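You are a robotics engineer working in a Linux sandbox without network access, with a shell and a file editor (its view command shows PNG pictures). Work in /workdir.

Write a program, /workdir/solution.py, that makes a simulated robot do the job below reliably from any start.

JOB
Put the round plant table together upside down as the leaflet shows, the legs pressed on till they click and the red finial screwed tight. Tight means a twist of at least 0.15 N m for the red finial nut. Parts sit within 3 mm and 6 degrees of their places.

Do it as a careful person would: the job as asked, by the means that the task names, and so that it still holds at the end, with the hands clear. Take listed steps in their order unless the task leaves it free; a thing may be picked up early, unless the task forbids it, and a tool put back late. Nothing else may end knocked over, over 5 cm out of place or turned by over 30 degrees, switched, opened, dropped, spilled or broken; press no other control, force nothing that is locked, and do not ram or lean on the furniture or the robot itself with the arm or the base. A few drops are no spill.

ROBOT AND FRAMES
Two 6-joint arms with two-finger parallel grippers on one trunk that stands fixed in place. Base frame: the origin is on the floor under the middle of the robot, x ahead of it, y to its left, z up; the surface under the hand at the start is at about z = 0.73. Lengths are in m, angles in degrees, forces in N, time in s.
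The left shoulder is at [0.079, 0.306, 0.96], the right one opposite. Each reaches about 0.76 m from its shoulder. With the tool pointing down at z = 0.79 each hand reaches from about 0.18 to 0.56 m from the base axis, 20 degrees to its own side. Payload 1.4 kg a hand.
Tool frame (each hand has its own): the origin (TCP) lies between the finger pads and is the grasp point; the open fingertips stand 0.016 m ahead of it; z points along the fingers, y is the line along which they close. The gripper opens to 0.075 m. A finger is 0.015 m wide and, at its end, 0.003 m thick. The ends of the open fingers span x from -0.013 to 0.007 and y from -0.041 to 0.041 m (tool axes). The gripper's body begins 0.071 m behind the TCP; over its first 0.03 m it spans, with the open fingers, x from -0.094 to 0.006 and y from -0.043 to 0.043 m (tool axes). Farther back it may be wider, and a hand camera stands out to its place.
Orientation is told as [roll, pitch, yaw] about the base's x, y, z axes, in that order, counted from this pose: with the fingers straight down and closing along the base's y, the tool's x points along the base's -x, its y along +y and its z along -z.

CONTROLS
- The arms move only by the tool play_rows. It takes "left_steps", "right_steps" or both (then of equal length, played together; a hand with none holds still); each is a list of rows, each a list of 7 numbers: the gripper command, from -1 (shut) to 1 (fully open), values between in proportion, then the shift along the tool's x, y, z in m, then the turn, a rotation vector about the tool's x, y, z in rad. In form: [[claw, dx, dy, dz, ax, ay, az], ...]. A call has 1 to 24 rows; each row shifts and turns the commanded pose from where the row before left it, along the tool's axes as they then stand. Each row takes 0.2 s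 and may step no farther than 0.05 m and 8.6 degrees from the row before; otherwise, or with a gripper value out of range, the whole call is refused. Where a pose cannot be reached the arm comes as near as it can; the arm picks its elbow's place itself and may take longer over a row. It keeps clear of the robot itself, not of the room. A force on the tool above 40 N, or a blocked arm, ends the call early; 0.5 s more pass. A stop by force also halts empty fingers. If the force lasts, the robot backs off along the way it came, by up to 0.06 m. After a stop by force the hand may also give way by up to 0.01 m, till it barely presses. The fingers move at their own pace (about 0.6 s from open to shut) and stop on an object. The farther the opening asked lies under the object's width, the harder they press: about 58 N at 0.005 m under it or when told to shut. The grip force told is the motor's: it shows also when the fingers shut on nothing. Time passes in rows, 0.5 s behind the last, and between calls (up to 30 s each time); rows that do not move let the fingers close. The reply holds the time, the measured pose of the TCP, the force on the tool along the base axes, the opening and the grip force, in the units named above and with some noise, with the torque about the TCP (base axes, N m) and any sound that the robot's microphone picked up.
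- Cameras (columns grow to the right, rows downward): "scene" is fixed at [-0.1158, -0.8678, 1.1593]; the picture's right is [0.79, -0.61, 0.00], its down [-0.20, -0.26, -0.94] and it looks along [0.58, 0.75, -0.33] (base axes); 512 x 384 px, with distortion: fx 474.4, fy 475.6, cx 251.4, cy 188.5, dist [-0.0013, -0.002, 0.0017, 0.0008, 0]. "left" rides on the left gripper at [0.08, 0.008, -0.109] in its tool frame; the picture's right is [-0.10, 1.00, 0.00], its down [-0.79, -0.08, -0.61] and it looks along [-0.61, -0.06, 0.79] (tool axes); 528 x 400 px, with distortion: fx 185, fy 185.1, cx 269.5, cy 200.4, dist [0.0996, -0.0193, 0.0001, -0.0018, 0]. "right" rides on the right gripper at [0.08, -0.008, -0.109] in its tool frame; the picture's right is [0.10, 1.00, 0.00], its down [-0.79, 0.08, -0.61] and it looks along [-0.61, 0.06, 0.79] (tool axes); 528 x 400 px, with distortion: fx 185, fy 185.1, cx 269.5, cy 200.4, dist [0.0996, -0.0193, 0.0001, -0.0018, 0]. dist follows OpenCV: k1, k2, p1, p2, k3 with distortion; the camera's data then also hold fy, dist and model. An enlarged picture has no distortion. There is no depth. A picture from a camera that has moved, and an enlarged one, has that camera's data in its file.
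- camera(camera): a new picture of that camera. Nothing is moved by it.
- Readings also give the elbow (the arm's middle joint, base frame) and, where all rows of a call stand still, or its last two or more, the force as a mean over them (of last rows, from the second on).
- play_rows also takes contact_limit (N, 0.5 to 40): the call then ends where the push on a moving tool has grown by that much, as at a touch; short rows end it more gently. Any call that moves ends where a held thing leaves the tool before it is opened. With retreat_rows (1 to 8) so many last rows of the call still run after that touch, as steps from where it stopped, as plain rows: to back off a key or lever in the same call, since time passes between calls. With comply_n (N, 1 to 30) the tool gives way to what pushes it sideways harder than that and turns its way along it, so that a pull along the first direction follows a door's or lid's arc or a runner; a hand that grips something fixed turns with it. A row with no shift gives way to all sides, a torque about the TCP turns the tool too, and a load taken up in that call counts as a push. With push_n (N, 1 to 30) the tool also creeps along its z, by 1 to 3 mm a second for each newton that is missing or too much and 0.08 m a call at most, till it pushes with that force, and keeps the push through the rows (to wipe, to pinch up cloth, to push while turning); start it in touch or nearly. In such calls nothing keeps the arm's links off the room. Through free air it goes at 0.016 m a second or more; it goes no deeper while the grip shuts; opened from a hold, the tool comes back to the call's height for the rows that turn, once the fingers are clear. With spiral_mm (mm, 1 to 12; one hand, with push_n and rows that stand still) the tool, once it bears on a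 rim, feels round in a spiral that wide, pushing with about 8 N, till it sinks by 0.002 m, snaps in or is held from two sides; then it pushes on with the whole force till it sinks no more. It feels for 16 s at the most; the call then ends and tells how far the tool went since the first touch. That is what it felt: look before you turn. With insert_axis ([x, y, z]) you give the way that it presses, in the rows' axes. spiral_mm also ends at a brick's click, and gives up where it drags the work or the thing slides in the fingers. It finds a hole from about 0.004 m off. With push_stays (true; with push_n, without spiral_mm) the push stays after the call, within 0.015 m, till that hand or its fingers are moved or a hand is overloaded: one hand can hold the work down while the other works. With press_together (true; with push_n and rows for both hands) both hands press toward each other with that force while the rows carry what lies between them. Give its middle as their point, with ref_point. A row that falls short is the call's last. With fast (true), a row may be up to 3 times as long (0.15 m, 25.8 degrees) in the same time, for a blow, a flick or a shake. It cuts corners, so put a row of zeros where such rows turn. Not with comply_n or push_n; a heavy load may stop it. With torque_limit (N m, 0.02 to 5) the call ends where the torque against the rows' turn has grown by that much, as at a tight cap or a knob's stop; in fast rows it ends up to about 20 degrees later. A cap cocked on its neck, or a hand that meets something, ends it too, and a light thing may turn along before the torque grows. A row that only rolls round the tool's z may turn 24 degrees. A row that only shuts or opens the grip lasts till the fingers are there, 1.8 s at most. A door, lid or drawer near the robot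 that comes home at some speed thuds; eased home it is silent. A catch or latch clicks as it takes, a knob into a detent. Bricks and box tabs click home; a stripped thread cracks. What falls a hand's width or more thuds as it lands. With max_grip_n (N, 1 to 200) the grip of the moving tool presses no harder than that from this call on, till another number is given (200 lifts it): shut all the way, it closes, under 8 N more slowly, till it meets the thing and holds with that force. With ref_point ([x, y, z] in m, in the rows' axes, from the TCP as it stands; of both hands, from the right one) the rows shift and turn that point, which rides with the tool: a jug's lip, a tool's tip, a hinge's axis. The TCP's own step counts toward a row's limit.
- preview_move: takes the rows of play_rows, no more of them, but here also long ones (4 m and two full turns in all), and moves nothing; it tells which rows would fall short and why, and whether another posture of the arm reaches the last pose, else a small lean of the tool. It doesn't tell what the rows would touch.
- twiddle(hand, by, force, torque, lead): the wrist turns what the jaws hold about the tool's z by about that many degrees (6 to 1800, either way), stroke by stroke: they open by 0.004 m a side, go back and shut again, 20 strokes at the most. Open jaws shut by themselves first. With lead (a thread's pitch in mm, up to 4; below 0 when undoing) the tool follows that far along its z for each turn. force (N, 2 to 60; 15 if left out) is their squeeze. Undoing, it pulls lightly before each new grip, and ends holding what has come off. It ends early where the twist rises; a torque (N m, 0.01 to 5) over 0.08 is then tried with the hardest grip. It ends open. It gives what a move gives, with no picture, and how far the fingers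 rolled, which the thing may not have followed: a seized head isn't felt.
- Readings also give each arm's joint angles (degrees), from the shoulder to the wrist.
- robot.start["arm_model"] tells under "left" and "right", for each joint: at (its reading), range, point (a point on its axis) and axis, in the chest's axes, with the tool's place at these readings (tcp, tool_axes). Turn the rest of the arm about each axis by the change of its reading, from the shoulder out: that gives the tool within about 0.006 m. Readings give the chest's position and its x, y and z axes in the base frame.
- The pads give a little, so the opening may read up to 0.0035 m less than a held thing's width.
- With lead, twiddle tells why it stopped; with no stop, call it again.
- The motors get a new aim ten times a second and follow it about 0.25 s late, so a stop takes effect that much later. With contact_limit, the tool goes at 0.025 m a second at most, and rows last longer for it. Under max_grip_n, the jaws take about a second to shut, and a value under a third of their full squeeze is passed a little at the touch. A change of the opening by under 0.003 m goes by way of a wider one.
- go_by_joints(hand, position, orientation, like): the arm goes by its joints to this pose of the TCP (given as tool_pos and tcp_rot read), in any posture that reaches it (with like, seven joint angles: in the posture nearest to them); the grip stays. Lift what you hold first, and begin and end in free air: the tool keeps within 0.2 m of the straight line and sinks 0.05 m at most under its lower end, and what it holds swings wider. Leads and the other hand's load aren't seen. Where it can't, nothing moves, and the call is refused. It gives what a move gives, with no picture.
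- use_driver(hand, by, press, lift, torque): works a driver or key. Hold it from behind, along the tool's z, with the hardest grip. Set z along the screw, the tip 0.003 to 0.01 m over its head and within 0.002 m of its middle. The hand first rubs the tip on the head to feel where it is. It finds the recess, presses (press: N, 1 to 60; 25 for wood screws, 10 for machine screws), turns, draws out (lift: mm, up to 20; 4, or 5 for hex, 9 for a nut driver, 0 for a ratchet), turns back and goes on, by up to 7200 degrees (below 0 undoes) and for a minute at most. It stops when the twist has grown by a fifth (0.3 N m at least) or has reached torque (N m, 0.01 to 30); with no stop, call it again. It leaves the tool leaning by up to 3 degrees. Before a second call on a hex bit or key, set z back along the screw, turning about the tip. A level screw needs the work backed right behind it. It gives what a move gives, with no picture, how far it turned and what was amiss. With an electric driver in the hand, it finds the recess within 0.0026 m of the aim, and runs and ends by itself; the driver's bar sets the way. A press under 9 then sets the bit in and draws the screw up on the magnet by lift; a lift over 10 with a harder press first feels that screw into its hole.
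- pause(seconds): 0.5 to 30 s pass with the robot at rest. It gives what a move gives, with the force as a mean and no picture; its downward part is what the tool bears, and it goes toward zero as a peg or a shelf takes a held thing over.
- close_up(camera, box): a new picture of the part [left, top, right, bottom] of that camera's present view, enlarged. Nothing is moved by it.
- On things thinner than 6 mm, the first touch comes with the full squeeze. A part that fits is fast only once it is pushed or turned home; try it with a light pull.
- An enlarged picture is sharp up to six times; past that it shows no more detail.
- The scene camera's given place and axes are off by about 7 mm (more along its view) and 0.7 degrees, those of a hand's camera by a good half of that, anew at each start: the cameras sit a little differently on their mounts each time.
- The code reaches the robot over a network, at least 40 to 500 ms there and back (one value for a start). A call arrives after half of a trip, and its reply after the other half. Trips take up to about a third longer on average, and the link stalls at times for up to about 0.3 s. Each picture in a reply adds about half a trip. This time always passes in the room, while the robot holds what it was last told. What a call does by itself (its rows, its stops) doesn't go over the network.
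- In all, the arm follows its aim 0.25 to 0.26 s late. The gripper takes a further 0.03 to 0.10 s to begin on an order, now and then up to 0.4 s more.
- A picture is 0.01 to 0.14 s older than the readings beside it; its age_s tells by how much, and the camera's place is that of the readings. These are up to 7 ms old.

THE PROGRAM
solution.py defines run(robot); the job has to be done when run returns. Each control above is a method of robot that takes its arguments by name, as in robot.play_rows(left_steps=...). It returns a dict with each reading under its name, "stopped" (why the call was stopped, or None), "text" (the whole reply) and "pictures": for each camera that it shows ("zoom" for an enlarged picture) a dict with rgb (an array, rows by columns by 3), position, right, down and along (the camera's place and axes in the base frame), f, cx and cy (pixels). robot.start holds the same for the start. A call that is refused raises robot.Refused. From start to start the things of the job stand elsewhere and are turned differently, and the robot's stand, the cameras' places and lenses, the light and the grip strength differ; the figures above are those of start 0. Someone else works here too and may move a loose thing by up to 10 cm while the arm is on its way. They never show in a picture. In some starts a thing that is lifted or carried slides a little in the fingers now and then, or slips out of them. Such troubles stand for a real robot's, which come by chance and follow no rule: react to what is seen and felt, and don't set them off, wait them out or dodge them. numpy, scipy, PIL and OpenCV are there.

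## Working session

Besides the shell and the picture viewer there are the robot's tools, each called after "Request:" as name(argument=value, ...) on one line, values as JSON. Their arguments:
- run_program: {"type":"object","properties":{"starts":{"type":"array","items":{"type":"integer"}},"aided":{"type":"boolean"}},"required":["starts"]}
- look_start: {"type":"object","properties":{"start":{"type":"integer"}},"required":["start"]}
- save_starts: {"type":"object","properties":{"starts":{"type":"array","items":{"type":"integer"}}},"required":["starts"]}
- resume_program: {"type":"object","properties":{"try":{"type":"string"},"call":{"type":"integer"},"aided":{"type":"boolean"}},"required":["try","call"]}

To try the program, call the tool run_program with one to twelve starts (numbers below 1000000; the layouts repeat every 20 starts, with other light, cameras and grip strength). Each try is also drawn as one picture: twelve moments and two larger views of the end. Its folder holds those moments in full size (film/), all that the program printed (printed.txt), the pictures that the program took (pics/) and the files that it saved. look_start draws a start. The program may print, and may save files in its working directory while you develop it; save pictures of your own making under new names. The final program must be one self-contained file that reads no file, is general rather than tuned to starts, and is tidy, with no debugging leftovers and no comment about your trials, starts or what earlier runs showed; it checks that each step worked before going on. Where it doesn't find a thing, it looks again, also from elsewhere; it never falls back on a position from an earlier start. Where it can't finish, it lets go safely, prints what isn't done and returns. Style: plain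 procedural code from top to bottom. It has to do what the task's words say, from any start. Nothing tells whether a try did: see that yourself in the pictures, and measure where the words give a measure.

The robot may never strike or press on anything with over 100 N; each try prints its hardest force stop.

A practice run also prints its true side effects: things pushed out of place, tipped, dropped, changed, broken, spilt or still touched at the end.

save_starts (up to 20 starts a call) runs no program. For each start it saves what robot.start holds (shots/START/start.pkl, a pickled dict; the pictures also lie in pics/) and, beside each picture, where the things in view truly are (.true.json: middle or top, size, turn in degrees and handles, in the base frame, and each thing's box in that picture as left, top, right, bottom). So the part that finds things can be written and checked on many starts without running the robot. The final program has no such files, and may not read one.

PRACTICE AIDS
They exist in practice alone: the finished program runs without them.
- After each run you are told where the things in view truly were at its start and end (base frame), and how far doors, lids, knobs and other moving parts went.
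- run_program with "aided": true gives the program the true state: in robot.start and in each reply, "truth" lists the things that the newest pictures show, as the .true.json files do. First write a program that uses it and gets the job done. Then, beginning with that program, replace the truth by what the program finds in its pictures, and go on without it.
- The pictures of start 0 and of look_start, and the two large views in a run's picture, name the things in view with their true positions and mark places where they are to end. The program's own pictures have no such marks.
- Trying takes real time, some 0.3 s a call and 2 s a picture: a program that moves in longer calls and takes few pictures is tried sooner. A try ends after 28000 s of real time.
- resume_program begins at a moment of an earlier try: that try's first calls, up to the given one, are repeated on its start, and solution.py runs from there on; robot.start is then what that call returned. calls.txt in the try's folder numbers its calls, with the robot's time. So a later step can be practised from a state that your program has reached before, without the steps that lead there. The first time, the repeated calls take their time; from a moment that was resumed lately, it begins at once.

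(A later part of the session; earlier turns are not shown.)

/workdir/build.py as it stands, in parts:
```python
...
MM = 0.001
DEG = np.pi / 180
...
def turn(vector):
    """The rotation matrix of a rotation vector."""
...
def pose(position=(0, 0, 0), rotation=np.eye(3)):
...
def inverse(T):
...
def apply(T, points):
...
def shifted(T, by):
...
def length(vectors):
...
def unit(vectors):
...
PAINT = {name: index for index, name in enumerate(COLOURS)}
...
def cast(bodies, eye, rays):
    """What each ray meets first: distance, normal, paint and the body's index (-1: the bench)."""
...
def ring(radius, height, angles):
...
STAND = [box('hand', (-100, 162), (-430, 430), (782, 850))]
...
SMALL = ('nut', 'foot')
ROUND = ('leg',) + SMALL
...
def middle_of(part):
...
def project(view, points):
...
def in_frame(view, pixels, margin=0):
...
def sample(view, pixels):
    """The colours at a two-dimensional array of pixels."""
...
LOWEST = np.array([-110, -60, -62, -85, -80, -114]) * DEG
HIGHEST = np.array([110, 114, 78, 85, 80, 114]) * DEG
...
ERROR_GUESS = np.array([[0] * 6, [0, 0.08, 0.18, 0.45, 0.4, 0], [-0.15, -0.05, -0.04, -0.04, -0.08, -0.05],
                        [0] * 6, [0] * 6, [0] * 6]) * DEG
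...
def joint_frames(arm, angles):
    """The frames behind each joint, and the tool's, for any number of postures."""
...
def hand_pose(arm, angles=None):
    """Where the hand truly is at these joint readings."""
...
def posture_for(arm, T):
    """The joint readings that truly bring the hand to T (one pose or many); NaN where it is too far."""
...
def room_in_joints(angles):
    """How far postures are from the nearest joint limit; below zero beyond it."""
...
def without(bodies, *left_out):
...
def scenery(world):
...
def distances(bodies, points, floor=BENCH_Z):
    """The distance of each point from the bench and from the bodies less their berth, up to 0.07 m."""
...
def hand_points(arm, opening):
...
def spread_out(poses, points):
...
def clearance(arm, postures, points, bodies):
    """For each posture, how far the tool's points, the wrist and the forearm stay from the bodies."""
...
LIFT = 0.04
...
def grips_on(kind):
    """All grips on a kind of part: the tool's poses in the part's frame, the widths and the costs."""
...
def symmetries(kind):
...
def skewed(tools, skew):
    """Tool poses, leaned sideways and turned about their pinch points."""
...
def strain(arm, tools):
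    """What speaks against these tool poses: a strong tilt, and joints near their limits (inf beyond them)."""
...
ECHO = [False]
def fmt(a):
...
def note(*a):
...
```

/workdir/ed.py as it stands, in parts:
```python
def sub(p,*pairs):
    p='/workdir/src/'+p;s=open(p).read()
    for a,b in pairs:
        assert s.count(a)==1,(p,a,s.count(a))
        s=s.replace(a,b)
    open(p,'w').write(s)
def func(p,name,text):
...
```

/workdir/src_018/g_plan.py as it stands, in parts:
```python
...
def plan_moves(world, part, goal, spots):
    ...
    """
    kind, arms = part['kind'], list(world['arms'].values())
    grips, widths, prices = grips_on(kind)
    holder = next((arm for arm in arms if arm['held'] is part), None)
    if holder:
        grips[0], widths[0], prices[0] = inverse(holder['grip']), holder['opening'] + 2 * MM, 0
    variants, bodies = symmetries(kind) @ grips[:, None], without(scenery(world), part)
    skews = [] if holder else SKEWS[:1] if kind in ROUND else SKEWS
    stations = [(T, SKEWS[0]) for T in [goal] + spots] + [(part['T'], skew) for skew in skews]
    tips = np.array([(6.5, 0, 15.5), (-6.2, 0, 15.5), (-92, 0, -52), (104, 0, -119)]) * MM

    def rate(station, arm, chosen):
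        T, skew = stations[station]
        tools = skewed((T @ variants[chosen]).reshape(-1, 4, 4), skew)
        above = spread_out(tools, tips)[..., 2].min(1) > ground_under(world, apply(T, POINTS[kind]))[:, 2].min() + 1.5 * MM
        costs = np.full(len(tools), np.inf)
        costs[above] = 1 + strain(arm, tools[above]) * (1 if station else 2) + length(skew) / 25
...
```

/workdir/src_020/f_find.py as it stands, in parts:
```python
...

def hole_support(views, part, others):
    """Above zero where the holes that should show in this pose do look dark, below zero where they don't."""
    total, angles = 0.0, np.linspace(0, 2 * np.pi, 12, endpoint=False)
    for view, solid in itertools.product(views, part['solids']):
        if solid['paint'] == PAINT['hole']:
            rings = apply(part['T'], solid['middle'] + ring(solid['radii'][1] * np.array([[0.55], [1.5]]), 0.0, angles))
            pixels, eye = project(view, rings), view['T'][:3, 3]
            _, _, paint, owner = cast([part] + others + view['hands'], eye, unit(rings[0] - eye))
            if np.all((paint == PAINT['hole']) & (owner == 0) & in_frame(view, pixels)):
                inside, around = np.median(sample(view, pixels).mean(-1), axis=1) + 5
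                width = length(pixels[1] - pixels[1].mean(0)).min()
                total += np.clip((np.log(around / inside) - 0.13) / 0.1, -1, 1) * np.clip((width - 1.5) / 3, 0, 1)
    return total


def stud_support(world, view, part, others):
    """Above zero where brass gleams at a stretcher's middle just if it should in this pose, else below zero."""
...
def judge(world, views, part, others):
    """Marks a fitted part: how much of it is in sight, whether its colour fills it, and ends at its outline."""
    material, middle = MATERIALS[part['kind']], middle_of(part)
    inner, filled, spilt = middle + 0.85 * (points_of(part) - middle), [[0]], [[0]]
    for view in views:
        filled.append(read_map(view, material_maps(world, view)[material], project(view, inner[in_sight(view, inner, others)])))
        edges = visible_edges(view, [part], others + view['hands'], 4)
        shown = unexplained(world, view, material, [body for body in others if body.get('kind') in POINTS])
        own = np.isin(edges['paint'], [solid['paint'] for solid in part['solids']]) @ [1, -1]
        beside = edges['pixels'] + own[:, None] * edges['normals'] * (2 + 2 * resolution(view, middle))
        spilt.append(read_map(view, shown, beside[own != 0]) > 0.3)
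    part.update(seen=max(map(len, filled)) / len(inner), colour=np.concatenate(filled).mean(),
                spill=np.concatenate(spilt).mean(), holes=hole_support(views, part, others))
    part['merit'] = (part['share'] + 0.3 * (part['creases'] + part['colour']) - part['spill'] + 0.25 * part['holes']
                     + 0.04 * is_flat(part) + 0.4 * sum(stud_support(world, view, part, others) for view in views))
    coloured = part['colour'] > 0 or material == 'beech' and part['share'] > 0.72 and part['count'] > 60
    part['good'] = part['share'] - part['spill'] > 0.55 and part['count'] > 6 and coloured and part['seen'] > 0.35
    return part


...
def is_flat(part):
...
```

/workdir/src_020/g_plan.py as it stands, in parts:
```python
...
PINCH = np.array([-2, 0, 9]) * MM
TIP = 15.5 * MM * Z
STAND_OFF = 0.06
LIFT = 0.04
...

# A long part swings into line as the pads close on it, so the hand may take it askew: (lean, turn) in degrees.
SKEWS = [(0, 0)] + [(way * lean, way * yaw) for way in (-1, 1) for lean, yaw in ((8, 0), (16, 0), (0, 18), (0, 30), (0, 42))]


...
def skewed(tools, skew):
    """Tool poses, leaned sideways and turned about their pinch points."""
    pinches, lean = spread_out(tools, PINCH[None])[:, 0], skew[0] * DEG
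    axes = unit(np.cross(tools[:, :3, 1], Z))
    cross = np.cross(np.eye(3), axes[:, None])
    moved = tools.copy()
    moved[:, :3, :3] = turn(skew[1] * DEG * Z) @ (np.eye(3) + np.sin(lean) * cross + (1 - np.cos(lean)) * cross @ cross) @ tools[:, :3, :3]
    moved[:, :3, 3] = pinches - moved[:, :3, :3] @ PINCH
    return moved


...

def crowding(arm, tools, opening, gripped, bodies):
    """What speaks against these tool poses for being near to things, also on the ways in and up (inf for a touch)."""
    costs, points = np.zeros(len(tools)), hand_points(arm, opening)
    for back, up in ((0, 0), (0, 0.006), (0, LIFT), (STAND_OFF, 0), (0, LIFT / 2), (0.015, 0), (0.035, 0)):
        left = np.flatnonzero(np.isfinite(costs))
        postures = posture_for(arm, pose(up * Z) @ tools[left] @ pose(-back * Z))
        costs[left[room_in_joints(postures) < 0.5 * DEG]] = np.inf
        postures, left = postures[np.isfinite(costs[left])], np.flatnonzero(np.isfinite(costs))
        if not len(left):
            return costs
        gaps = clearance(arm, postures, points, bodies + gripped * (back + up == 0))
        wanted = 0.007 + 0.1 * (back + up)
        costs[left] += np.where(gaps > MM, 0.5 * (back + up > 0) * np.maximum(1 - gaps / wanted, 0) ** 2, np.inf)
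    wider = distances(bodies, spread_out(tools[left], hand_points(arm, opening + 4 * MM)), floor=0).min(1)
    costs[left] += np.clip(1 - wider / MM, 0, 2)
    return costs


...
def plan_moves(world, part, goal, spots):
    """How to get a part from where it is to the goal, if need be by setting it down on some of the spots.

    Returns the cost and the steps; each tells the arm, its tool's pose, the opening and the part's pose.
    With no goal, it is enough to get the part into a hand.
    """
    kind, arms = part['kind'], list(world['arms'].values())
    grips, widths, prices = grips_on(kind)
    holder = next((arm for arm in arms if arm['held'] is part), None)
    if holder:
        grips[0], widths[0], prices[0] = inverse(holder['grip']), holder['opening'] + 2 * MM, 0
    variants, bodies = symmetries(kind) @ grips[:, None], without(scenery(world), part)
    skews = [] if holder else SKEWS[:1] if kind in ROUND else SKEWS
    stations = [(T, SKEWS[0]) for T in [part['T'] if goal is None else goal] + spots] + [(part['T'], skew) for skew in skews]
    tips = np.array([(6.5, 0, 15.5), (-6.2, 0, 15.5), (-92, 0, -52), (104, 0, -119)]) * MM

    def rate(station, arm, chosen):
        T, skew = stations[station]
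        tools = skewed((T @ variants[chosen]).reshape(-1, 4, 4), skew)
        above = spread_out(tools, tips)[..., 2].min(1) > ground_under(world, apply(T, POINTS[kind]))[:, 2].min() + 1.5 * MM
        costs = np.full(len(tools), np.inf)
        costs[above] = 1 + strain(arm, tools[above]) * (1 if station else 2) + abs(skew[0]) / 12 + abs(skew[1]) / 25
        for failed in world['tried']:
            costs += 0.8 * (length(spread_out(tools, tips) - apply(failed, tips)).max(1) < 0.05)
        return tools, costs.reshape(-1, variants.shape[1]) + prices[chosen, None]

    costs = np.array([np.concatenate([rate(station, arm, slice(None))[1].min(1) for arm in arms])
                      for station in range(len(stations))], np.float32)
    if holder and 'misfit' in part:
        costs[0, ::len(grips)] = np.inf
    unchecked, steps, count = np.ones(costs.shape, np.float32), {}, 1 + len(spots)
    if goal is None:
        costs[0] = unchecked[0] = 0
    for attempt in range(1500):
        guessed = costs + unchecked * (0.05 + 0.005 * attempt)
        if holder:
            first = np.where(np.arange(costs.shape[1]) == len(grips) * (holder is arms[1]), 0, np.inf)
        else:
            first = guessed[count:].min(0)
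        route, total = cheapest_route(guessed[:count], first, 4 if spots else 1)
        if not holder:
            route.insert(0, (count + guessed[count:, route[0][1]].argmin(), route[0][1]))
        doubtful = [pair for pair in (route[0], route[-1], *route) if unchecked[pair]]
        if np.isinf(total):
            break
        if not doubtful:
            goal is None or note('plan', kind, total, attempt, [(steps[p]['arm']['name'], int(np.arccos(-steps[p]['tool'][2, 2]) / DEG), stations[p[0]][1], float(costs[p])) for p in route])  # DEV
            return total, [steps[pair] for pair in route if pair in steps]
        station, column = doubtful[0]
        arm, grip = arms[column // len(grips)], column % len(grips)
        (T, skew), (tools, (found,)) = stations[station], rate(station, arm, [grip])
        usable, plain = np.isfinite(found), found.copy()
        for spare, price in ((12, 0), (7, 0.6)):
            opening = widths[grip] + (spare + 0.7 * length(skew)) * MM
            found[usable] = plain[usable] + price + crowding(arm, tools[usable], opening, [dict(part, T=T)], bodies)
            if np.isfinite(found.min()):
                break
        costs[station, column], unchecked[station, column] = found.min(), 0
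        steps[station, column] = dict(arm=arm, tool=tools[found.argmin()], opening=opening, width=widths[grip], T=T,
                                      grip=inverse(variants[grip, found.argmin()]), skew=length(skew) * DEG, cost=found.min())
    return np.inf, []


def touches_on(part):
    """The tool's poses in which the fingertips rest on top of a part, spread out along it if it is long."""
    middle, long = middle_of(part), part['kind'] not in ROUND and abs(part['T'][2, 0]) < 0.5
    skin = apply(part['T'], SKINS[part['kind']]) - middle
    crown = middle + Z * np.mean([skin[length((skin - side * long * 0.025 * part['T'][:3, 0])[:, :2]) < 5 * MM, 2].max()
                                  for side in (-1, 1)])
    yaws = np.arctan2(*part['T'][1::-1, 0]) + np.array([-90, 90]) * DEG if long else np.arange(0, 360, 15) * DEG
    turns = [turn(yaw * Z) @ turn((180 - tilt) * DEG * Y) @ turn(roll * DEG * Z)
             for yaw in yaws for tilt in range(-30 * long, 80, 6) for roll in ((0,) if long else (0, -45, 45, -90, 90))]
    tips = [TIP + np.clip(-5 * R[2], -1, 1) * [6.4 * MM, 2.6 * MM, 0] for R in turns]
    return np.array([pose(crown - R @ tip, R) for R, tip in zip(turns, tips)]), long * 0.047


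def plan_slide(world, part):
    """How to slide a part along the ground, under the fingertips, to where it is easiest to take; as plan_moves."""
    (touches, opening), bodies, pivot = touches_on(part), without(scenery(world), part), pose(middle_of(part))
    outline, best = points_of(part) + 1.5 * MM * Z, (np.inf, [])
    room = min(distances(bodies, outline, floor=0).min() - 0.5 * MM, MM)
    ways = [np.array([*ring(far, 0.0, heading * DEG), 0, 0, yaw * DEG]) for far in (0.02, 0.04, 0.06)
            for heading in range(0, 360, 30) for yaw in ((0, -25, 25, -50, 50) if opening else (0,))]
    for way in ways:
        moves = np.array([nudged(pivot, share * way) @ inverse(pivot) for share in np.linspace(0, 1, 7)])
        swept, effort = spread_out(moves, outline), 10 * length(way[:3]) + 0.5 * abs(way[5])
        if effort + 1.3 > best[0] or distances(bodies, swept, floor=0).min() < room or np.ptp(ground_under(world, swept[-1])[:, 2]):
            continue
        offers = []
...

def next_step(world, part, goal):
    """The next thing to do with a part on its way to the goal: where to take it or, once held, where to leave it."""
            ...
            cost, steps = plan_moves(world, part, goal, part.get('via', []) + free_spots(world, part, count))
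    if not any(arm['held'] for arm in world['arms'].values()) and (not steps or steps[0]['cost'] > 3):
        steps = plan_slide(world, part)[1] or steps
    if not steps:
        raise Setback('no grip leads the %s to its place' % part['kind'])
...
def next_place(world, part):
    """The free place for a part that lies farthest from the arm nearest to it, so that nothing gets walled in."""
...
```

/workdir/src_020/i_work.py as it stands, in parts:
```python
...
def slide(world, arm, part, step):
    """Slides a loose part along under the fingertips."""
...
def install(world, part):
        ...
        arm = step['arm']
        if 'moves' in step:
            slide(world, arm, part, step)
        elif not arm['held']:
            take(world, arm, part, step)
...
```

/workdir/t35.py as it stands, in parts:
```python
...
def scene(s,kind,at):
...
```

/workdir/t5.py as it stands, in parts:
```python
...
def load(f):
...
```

```bash
cd /workdir; export OMP_NUM_THREADS=1; cat > /tmp/e.py <<'E'
import sys;sys.path.insert(0,'/workdir')
from ed import *
func('f_find.py','hole_support','''
def hole_support(views, part, others):
    """Above zero where the holes that should show in this pose stand out from the wood, below zero where they don't."""
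    total, rings = 0.0, ring(np.array([[0.35], [0.55], [0.75], [1.5]]), 0.0, np.arange(12) * 30 * DEG)
    for view, solid in itertools.product(views, part['solids']):
        if solid['paint'] == PAINT['hole']:
            points, eye = apply(part['T'], solid['middle'] + solid['radii'][1] * rings), view['T'][:3, 3]
            pixels, (depth, _, paint, _) = project(view, points), cast([part] + others + view['hands'], eye, unit(points[1] - eye))
            if np.all((paint == PAINT['hole']) & (depth > length(points[1] - eye) - MM) & in_frame(view, pixels)):
                *inside, around = np.log(sample(view, pixels).mean(-1).clip(0) + 5)
                contrast = np.minimum(np.abs(np.mean(inside, 0) - around), np.abs(np.mean(inside, 0) - np.median(around)))
                width = length(pixels[-1] - pixels[-1].mean(0)).min()
                total += np.clip((np.mean(contrast ** 2) ** 0.5 - 0.11) / 0.06, -1, 1) * np.clip((width - 1.5) / 3, 0, 1)
    return total
''')
sub('f_find.py',("+ 0.04 * is_flat(part) + 0.4 * sum(stud_support(world, view, part, others) for view in views))",
 "+ 0.04 * is_flat(part) + 0.04 * (material == 'cherry') * part['T'][2, 2]\n                     + 0.4 * sum(stud_support(world, view, part, others) for view in views))"))
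func('g_plan.py','touches_on','');func('g_plan.py','plan_slide','');func('i_work.py','slide','')
sub('g_plan.py',("""    if not any(arm['held'] for arm in world['arms'].values()) and (not steps or steps[0]['cost'] > 3):
        steps = plan_slide(world, part)[1] or steps
""",""),("TIP = 15.5 * MM * Z\n","PAD = np.array([(x, 0, z) for z in np.arange(14.75, 6, -1.5) for x in np.arange(5.75, 0.85 * z - 19.4, -1.5)]) * MM\n"),
("""# A long part swings into line as the pads close on it, so the hand may take it askew: (lean, turn) in degrees.
SKEWS = [(0, 0)] + [(way * lean, way * yaw) for way in (-1, 1) for lean, yaw in ((8, 0), (16, 0), (0, 18), (0, 30), (0, 42))]
""","""# A part swings into line as the pads close on it, so the hand may take it askew, and with the very fingertips if there
# is no room or reach for more: the lean and the turn in degrees, and how far the hand stays back in mm.
SKEWS = [(0, 0, 0)] + [(way * lean, way * yaw, 0) for way in (-1, 1) for lean, yaw in ((8, 0), (16, 0), (0, 18), (0, 30), (0, 42))]
SKEWS += [(lean, 0, back) for lean in (0, -8, 8) for back in (2, 4, 6, 9, 12)]
"""),
('''"""Tool poses, leaned sideways and turned about their pinch points."""''','''"""Tool poses, leaned sideways and turned about their pinch points, and drawn back."""'''),
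("moved[:, :3, :3] @ PINCH\n","moved[:, :3, :3] @ (PINCH + skew[2] * MM * Z)\n"),
("def crowding(",'''def purchase(part, tools, widths):
    """For each tool pose, the area in square mm with which the worse of the pads meets the part."""
    areas = []
    for side in (-1, 1):
        pads = spread_out(tools, PAD) + side * (widths[:, None, None] / 2 - 1.5 * MM) * tools[:, None, :3, 1]
        areas.append(1.5 ** 2 * np.sum(distances([part], pads, floor=0) < 0, 1))
    return np.minimum(*areas)


def crowding('''),
("""        costs[left] += np.where(gaps > MM, 0.5 * (back + up > 0) * np.maximum(1 - gaps / wanted, 0) ** 2, np.inf)
""","""        costs[left] += np.where(gaps > MM, 0.5 * (back + up > 0) * np.maximum(1 - gaps / wanted, 0) ** 2, np.inf)
    waiting = distances(gripped, spread_out(tools[left] @ pose(-STAND_OFF * Z), points), floor=0).min(1)
"""),
("costs[left] += np.clip(1 - wider / MM, 0, 2)","costs[left] += np.clip(1 - wider / MM, 0, 2) + np.maximum(2 - waiting / 0.011, 0)"),
("    skews = [] if holder else SKEWS[:1] if kind in ROUND else SKEWS\n","    skews = [] if holder else SKEWS[:1] if kind == 'leg' else [skew for skew in SKEWS if kind not in SMALL or not skew[1]]\n"),
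("[part['T'] if goal is None else goal] + spots","[goal] + spots"),
("    With no goal, it is enough to get the part into a hand.\n",""),
("""    if goal is None:
        costs[0] = unchecked[0] = 0
""",""),("goal is None or note(","note("),
("""        for failed in world['tried']:
""","""        if station > len(spots):
            left, spans = np.isfinite(costs), np.repeat(widths[chosen], variants.shape[1])
            costs[left] += np.interp(purchase(part, tools[left], spans[left]), (4, 15, 50), (2.5, 1, 0), np.inf) + skew[2] / 10
            for side in (-1, 1):
                ends = spread_out(tools[left], tips[:2]) + side * (spans[left, None, None] / 2 + 6 * MM) * tools[left, None, :3, 1]
                costs[left] += np.where(distances(bodies, ends).min(1) > MM, 0, np.inf)
        for failed in world['tried']:
"""),
("0.7 * length(skew)) * MM","0.7 * length(skew[:2])) * MM"),
("skew=length(skew) * DEG, cost=found.min())","skew=length(skew[:2]) * DEG, back=skew[2] * MM)"))
sub('i_work.py',("""        if 'moves' in step:
            slide(world, arm, part, step)
        elif not arm['held']:""","        if not arm['held']:"))
E
python3 /tmp/e.py; grep -n "TIP\b" src/*.py; cat > t38.py <<'E'
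from t35 import *
ECHO[0]=True
for a in eval(sys.argv[1]):
    w,p=scene(*a);t=time.time();print(a,fmt(middle_of(p)))
    try: st=next_step(w,p,w['top']['T']@next_place(w,p));print('   area',purchase(p,st['tool'][None],np.array([st['width']])),'open',st['opening'],posture_for(st['arm'],st['tool'])/DEG,'%.0fs'%(time.time()-t))
    except Setback as e: print('FAIL %.0fs'%(time.time()-t))
E
python3 tab.py 1 3 19 | cut -c1-400; python3 t38.py "(5,'rail',(.68,-.33)),(5,'foot',(.67,.02)),(17,'nut',(0,0))"
```

```text
== 1 [ 0.0122 -0.9287  1.2067]
  nut: (330,271,748;28) | hole: (574,-276,736;94) | stud: (397,-401,752;-89,T20) | rail: (351,-310,754;-79) (416,-232,754;-179) (212,-330,745;-142) (548,-519,745;53) | foot: (310,120,749;-29) (593,262,740;-18,T180) (199,0,740;145) (241,127,740;-46)
== 3 [-0.0554 -0.914   1.0873]
  nut: (352,368,739;99) | hole: (353,-396,746;-124,T5) | stud: (206,-263,739;88) | rail: (579,-245,745;-90) (529,-516,736;16,T90) (576,-425,736;-93,T90) (363,-247,754;10) | foot: (564,217,744;25,T50) (536,161,749;0) (313,76,749;53) (443,203,749;-171)
== 19 [ 0.3685 -0.9639  1.0633]
  nut: (202,69,739;-68) | hole: (305,-355,753;-90) | stud: (450,-255,748;-2) | rail: (576,-340,736;-88,T90) (425,-402,754;56) (207,-317,745;-131) (662,-393,745;-179) | foot: (337,238,749;-143) (569,311,740;103) (434,136,749;-87) (360,73,749;22)
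(5, 'rail', (0.68, -0.33)) (687.0 -330.5 736.5)
0 0s plan rail 8.06 20 [[right 45 [0 -42 0] 3.91] [right 45 [0 0 0] 1.42] [right 52 [0 0 0] 1.31] [right 37 [0 0 0] 1.41]]
   area [99.] open 0.07139999999999999 [ -7.36  73.39 -41.55  21.72  28.99 -31.09] 3s
(5, 'foot', (0.67, 0.02)) (673.2 19.3 739.8)
0 0s plan foot 6.94 77 [[left 45 [-8 0 4] 2.86] [left 45 [0 0 0] 1.41] [right 30 [0 0 0] 1.28] [right 30 [0 0 0] 1.39]]
   area [56.25] open 0.0456 [-26.22  82.5  -55.61  21.88   3.1  -12.41] 6s
(17, 'nut', (0, 0)) (632.8 759.3 748.0)
FAIL 7s
```

```bash
cd /workdir; export OMP_NUM_THREADS=1; python3 t38.py "(1,'rail',(.548,-.519)),(3,'rail',(.529,-.516)),(3,'rail',(.576,-.425)),(19,'rail',(.576,-.34)),(3,'lower',(0,0)),(19,'foot',(.569,.311))"; cat > t39.py <<'E'
from t35 import *
w,p=scene(17,'nut',(0,0));arm=w['arms']['left'];B=without(scenery(w),p);print(arm['errors'][:5]/DEG,fmt(inverse(w['board']['T'])@p['T']))
print(pickle.load(open('shots/17/start.pkl','rb'))['arm_model']['left']['range'])
h=np.arctan2(*(middle_of(p)-arm['base'])[1::-1])
for err in (arm['errors'].copy(),ERROR_GUESS.copy()):
  arm['errors']=err
  for lean in (0,-10,10,-20,20,-30,30):
    best=[]
    for tilt,z,back,yaw in itertools.product(range(45,72,2),(10,13,15,17,19),range(0,20,2),(0,)):
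        R=turn((h+yaw*DEG)*Z)@turn((180-tilt)*DEG*Y);T=pose(p['T'][:3,3]+z*MM*Z,R)@pose(-PINCH)
        T=skewed(T[None],(lean,0,back));q=posture_for(arm,T)
        if not room_in_joints(q)[0]>0: continue
        a=purchase(p,T,np.array([.025]))[0]
        if a>0 and clearance(arm,q,hand_points(arm,.037),B)[0]>MM: best.append((a,tilt,z,back,yaw,(q[0]/DEG).round()))
    print(lean,max(best,key=lambda b:b[0],default=None))
E
python3 t39.py
```

```text
(1, 'rail', (0.548, -0.519)) (541.4 -521.6 745.0)
0 0s plan rail 2.12 2 [[right 7 [0 0 0] 1.1] [right 7 [0 0 0] 1.01]]
   area [148.5] open 0.025 [-30.26  74.   -51.01  65.38   6.76  93.7 ] 1s
(3, 'rail', (0.529, -0.516)) (527.2 -515.4 736.5)
0 0s plan rail 7.68 89 [[right 44 [0 0 0] 1.51] [right 45 [0 0 0] 1.31] [right 37 [0 0 0] 2.2] [right 52 [0 0 0] 2.65]]
   area [99.] open 0.041999999999999996 [-33.72  49.25   8.32  -1.41  31.14 -36.37] 4s
(3, 'rail', (0.576, -0.425)) (574.6 -424.6 736.5)
0 0s plan rail 8.34 167 [[right 15 [0 0 2] 3.12] [right 74 [0 0 0] 2.12] [right 45 [0 0 0] 1.44] [right 45 [0 0 0] 1.67]]
   area [76.5] open 0.037 [ -1.38  74.89 -49.33  65.67 -15.61 -84.55] 5s
(19, 'rail', (0.576, -0.34)) (576.5 -339.8 736.5)
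0 0s plan rail 8.76 134 [[right 22 [0 0 6] 2.82] [right 67 [0 0 0] 1.66] [right 37 [0 0 0] 1.91] [right 52 [0 0 0] 2.37]]
   area [15.75] open 0.041999999999999996 [  8.69  74.65 -47.82  65.02 -20.58 -79.29] 4s
(3, 'lower', (0, 0)) (205.2 -261.2 738.5)
0 0s plan lower 9.43 836 [[right 10 [8 0 6] 5.74] [right 7 [0 0 0] 1.67] [right 0 [0 0 0] 1] [right 0 [0 0 0] 1.01]]
   area [15.75] open 0.0366 [ 35.03  16.4   58.18  18.32  10.41 -48.86] 23s
(19, 'foot', (0.569, 0.311)) (566.2 311.2 739.8)
0 0s plan foot 2.97 2 [[left 45 [0 0 2] 1.47] [left 45 [0 0 0] 1.5]]
   area [121.5] open 0.04 [ -5.28  48.25  14.48 -10.14  24.64 -24.92] 1s
[[ 0.48 -0.62 -0.61 -0.46 -0.98 -1.1 ]
 [ 0.    0.07  0.16  0.45  0.4   0.  ]
 [-0.15 -0.05 -0.04 -0.04 -0.08 -0.05]
 [ 0.12 -0.05  0.04  0.12 -0.21  0.25]
 [-0.02 -0.01 -0.01 -0.   -0.08 -0.1 ]] <147.3 389.1 9.0 yaw -162.0 tilt 0.0>
[[-148.0, 173.0], [-88.0, 118.0], [0.0, 0.0], [2.0, 175.0], [-88.0, 88.0], [2.0, 178.0], [-118.0, 118.0]]
0 None
-10 None
10 None
-20 None
20 None
-30 None
30 None
0 None
-10 None
10 None
-20 None
20 None
-30 None
30 None
```

```bash
cd /workdir; export OMP_NUM_THREADS=1; python3 tab.py 17; cat > t40.py <<'E'
from t35 import *
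w,p=scene(3,'lower',(0,0));arm=w['arms']['right'];B=without(scenery(w),p);print(fmt(p['T']),[ (len(b['solids']),b.get('berth')) for b in w['fixtures']])
G,Wd,P=grips_on('lower');V=(symmetries('lower')@G[:,None]).reshape(-1,4,4)
for sk in SKEWS[:11]:
    T=skewed(p['T']@V,sk);s=strain(arm,T);ok=np.isfinite(s);T=T[ok]
    pu=purchase(p,T,np.full(len(T),.024));c=crowding(arm,T,.036+.0007*length(sk[:2]),[p],B)
    k=np.argmin(c+s[ok]);print(sk,ok.sum(),np.isfinite(c).sum(),c[k],s[ok][k],pu[k],fmt(T[k]))
E
python3 t40.py; cat >> t39.py <<'E'
# how far out can the nut be
for lean in (0,-15,15,-30,30):
  for d in range(0,60,2):
    best=[];P=dict(p,T=shifted(p['T'],-d*MM*ring(1,0.,h)))
    I=list(itertools.product(range(45,72,2),(10,13,15,17,19),range(0,20,2)))
    T=np.array([skewed((pose(P['T'][:3,3]+z*MM*Z,turn(h*Z)@turn((180-tilt)*DEG*Y))@pose(-PINCH))[None],(lean,0,back))[0] for tilt,z,back in I])
    q=posture_for(arm,T);ok=np.flatnonzero(room_in_joints(q)>0)
    if not len(ok): continue
    a=purchase(P,T[ok],np.full(len(ok),.025))*(clearance(arm,q[ok],hand_points(arm,.037),B)>MM)
    if a.max()>4: print(lean,d,a.max(),I[ok[a.argmax()]],q[ok[a.argmax()]]/DEG);break
E
sed -i 's/^for err in (arm.*/for err in ():/' t39.py; python3 t39.py | tail -5
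```

```text
== 17 [-0.446   1.8256  1.5099]
  nut: (631,760,748;-174) | top: (406,410,755;-102) | hole: (253,172,753;-102) | stud: (325,184,756;78) | leg: (563,739,817;-102) (550,679,817;-102) (537,618,817;-102) (524,557,817;-102) | rail: (566,109,745;-28) (282,175,754;84) (226,247,754;-83) (453,240,754;166) | foot: (353,586,749;-18) (229,483,740;-92) (300,631,749;-125) (243,365,749;-133)
<205.2 -261.2 729.5 yaw 87.8 tilt 0.0> [(1, 0.008), (1, 0.002)]
(0, 0, 0) 219 0 inf 0.8893418638070846 110.25 <206.0 -241.5 743.4 yaw -92.2 tilt 127.5>
(-8, 0, 0) 195 0 inf 0.17979606082996516 110.25 <207.4 -236.0 748.2 yaw 83.2 tilt 149.0>
(-16, 0, 0) 186 0 inf 0.13401836130600256 85.5 <208.6 -236.1 748.0 yaw 78.7 tilt 146.4>
(0, -18, 0) 164 0 inf 0.10717967697244912 110.25 <205.1 -286.6 748.3 yaw -110.2 tilt 150.0>
(0, -30, 0) 142 0 inf 0.10717967697244912 108.0 <205.6 -286.8 748.3 yaw -122.2 tilt 150.0>
(0, -42, 0) 125 0 inf 0.10717967697244912 110.25 <206.1 -287.2 748.3 yaw -134.2 tilt 150.0>
(8, 0, 0) 198 0 inf 0.6205085777287687 96.75 <206.5 -241.6 743.4 yaw -102.5 tilt 127.1>
(16, 0, 0) 194 0 inf 0.4721594230479528 67.5 <207.1 -241.6 743.2 yaw -112.0 tilt 125.8>
(0, 18, 0) 242 0 inf 0.4751777427070242 112.5 <208.2 -240.0 745.4 yaw -74.2 tilt 142.5>
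(0, 30, 0) 218 0 inf 0.9233995002521833 108.0 <200.8 -282.9 745.4 yaw 117.8 tilt 142.5>
(0, 42, 0) 202 0 inf 0.10717967697244912 110.25 <208.1 -235.3 748.3 yaw 129.8 tilt 150.0>
 [-0.15 -0.05 -0.04 -0.04 -0.08 -0.05]
 [ 0.12 -0.05  0.04  0.12 -0.21  0.25]
 [-0.02 -0.01 -0.01 -0.   -0.08 -0.1 ]] <147.3 389.1 9.0 yaw -162.0 tilt 0.0>
[[-148.0, 173.0], [-88.0, 118.0], [0.0, 0.0], [2.0, 175.0], [-88.0, 88.0], [2.0, 178.0], [-118.0, 118.0]]
0 18 13.5 (55, 13, 8) [ 38.29  84.64 -59.83   9.71   0.75   1.41]
```

```bash
cd /workdir; export OMP_NUM_THREADS=1; python3 t39.py 2>&1| tail -n +8; cat >> t40.py <<'E'
def why(T,op):
    o=[]
    for back, up in ((0, 0), (0, 0.006), (0, LIFT), (STAND_OFF, 0), (0, LIFT / 2), (0.015, 0), (0.035, 0)):
        q=posture_for(arm,pose(up*Z)@T@pose(-back*Z))[None];P=hand_points(arm,op)
        o.append('%d/%d:'%(back/MM,up/MM)+' room %.0f stand %.0f '%(room_in_joints(q)[0]/DEG,distances([dict(solids=STAND,T=np.eye(4),berth=7*MM)],spread_out(joint_frames(arm,q)[-1],P),floor=0).min()/MM)+' '.join('%s %.0f'%(b.get('kind','fix'),d/MM) for b in B for d in [distances([b],spread_out(hand_pose(arm,q),P),floor=0).min()] if d<.008)+' all %.0f'%(clearance(arm,q,P,B)[0]/MM))
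    print(' | '.join(o))
for sk in ((0,0,0),(8,0,0),(-8,0,0),(16,0,0),(-16,0,0)):
  for f in (0,np.pi):
    T=skewed((p['T']@pose((-.028,0,.0125),turn(f*Z)@turn(np.pi*X))@pose(-PINCH))[None],sk)[0];print(sk,fmt(T));why(T,.036)
E
python3 t40.py | tail -20
```

```text
(0, 0, 0) <204.2 -287.2 751.0 yaw 87.8 tilt 180.0>
0/0: room 2 stand -21 fix -12 all -21 | 0/6: room 3 stand -21 fix -12 all -21 | 0/40: room 6 stand -16 fix -12 all -16 | 60/0: room 9 stand -8 fix -6 all -8 | 0/20: room 4 stand -20 fix -12 all -20 | 15/0: room 4 stand -20 fix -12 all -20 | 35/0: room 6 stand -19 fix -12 all -19
(0, 0, 0) <204.1 -291.2 751.0 yaw -92.2 tilt 180.0>
0/0: room 5 stand -15 fix -9 all -15 | 0/6: room 5 stand -15 fix -9 all -15 | 0/40: room 8 stand -14 fix -9 all -14 | 60/0: room 11 stand -7 fix -4 all -7 | 0/20: room 7 stand -15 fix -9 all -15 | 15/0: room 6 stand -15 fix -9 all -15 | 35/0: room 8 stand -14 fix -9 all -14
(8, 0, 0) <203.0 -287.1 750.9 yaw 87.8 tilt 172.0>
0/0: room -5 stand -31 fix -25 all -31 | 0/6: room -5 stand -30 fix -22 all -30 | 0/40: room -1 stand -23 fix -20 all -23 | 60/0: room 1 stand -18 fix -14 all -18 | 0/20: room -3 stand -28 fix -22 all -28 | 15/0: room -4 stand -32 fix -25 all -32 | 35/0: room -2 stand -28 fix -25 all -28
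(8, 0, 0) <205.3 -291.2 750.9 yaw -92.2 tilt 172.0>
0/0: room 12 stand -7 fix -0 all -7 | 0/6: room 13 stand -7 fix -0 all -7 | 0/40: room 15 stand -5 fix -0 all -5 | 60/0: room 19 stand 7  all 7 | 0/20: room 13 stand -6 fix -0 all -6 | 15/0: room 14 stand -4 fix 2 all -4 | 35/0: room 16 stand -1 fix 5 all -1
(-8, 0, 0) <205.5 -287.2 750.9 yaw 87.8 tilt 172.0>
0/0: room 10 stand -12 fix -3 all -12 | 0/6: room 10 stand -12 fix -3 all -12 | 0/40: room 13 stand -9 fix -3 all -9 | 60/0: room 17 stand 3 fix 7 all 3 | 0/20: room 11 stand -11 fix -3 all -11 | 15/0: room 11 stand -10 fix -1 all -10 | 35/0: room 14 stand -6 fix 2 all -6
(-8, 0, 0) <202.8 -291.1 750.9 yaw -92.2 tilt 172.0>
0/0: room -2 stand -27 fix -21 all -27 | 0/6: room -1 stand -25 fix -20 all -25 | 0/40: room 2 stand -21 fix -17 all -21 | 60/0: room 4 stand -16 fix -14 all -16 | 0/20: room -0 stand -24 fix -19 all -24 | 15/0: room -1 stand -26 fix -21 all -26 | 35/0: room 1 stand -26 fix -22 all -26
(16, 0, 0) <201.7 -287.1 750.7 yaw 87.8 tilt 164.0>
0/0: room -13 stand -36 fix -34 all -36 | 0/6: room -12 stand -40 fix -33 all -40 | 0/40: room -7 stand -30 fix -27 all -30 | 60/0: room -6 stand -30 fix -27 all -30 | 0/20: room -11 stand -36 fix -32 all -36 | 15/0: room -12 stand -40 fix -36 all -40 | 35/0: room -10 stand -38 fix -36 all -38
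(16, 0, 0) <206.5 -291.2 750.7 yaw -92.2 tilt 164.0>
0/0: room 20 stand 3  all 0 | 0/6: room 20 stand 3  all 3 | 0/40: room 22 stand 4  all 4 | 60/0: room 27 stand 21  all 21 | 0/20: room 21 stand 3  all 3 | 15/0: room 21 stand 7  all 7 | 35/0: room 24 stand 14  all 14
(-16, 0, 0) <206.7 -287.3 750.7 yaw 87.8 tilt 164.0>
0/0: room 18 stand -3 fix 6 all -3 | 0/6: room 18 stand -3 fix 6 all -3 | 0/40: room 20 stand -1 fix 6 all -1 | 60/0: room 25 stand 16  all 16 | 0/20: room 19 stand -2 fix 6 all -2 | 15/0: room 19 stand 2  all 2 | 35/0: room 22 stand 8  all 8
(-16, 0, 0) <201.6 -291.1 750.7 yaw -92.2 tilt 164.0>
0/0: room -9 stand -35 fix -33 all -35 | 0/6: room -8 stand -33 fix -29 all -33 | 0/40: room -4 stand -28 fix -24 all -28 | 60/0: room -3 stand -28 fix -27 all -28 | 0/20: room -7 stand -33 fix -29 all -33 | 15/0: room -8 stand -37 fix -33 all -37 | 35/0: room -6 stand -37 fix -34 all -37
```

```bash
cd /workdir; export OMP_NUM_THREADS=1; cat > t39.py <<'E'
from t35 import *
w,p=scene(17,'nut',(0,0));arm=w['arms']['left'];B=without(scenery(w),p)
h=np.arctan2(*(middle_of(p)-arm['base'])[1::-1]);print(length((middle_of(p)-arm['base'])[:2]));HIGHEST[1]=116*DEG
for lim in (-62,-72):
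 LOWEST[2]=lim*DEG
 for lean in (0,-15,15,-30,30,-45,45,-60,60):
  I=list(itertools.product(range(45,84,2),(10,13,15,17,19,22),range(0,20,2)))
  T0=np.array([pose(z*MM*Z,turn(h*Z)@turn((180-tilt)*DEG*Y)@turn(lean*DEG*Z))@pose(-PINCH-back*MM*Z) for tilt,z,back in I])
  for d in range(-20,60,2):
    P=dict(p,T=shifted(p['T'],-d*MM*ring(1,0.,h)));T=pose(P['T'][:3,3])@T0
    q=posture_for(arm,T);ok=np.flatnonzero(room_in_joints(q)>0)
    if not len(ok): continue
    a=purchase(P,T[ok],np.full(len(ok),.025))*(clearance(arm,q[ok],hand_points(arm,.034),B)>MM)
    if a.max()>4: print(lim,lean,d,a.max(),I[ok[a.argmax()]],q[ok[a.argmax()]]/DEG);break
E
python3 t39.py; python3 tab.py 17 >/dev/null; python3 - <<'E'
import cv2,numpy as np
a=[cv2.imread('/workdir/shots/17/pics/000_%s.png'%c) for c in ('scene','left')]
cv2.imwrite('/workdir/v/m.png',np.hstack([cv2.resize(i,(792,600),interpolation=cv2.INTER_CUBIC) for i in a]))
E
```

```text
0.7341819483826366
-62 0 18 13.5 (55, 13, 8) [ 38.29  84.64 -59.83   9.71   0.75   1.41]
-62 -15 18 6.75 (55, 13, 6) [ 39.33  85.75 -61.59  10.36  -0.13 -12.98]
-62 15 14 6.75 (57, 15, 4) [ 37.24  86.2  -61.22   7.52   1.65  15.83]
-72 0 14 13.5 (55, 13, 8) [ 38.28  88.51 -67.82  13.82   0.75   1.41]
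-72 -15 14 6.75 (55, 13, 6) [ 39.32  90.79 -71.98  15.7   -0.12 -12.99]
-72 15 10 6.75 (57, 15, 4) [ 37.24  90.89 -70.9   12.49   1.64  15.83]
```

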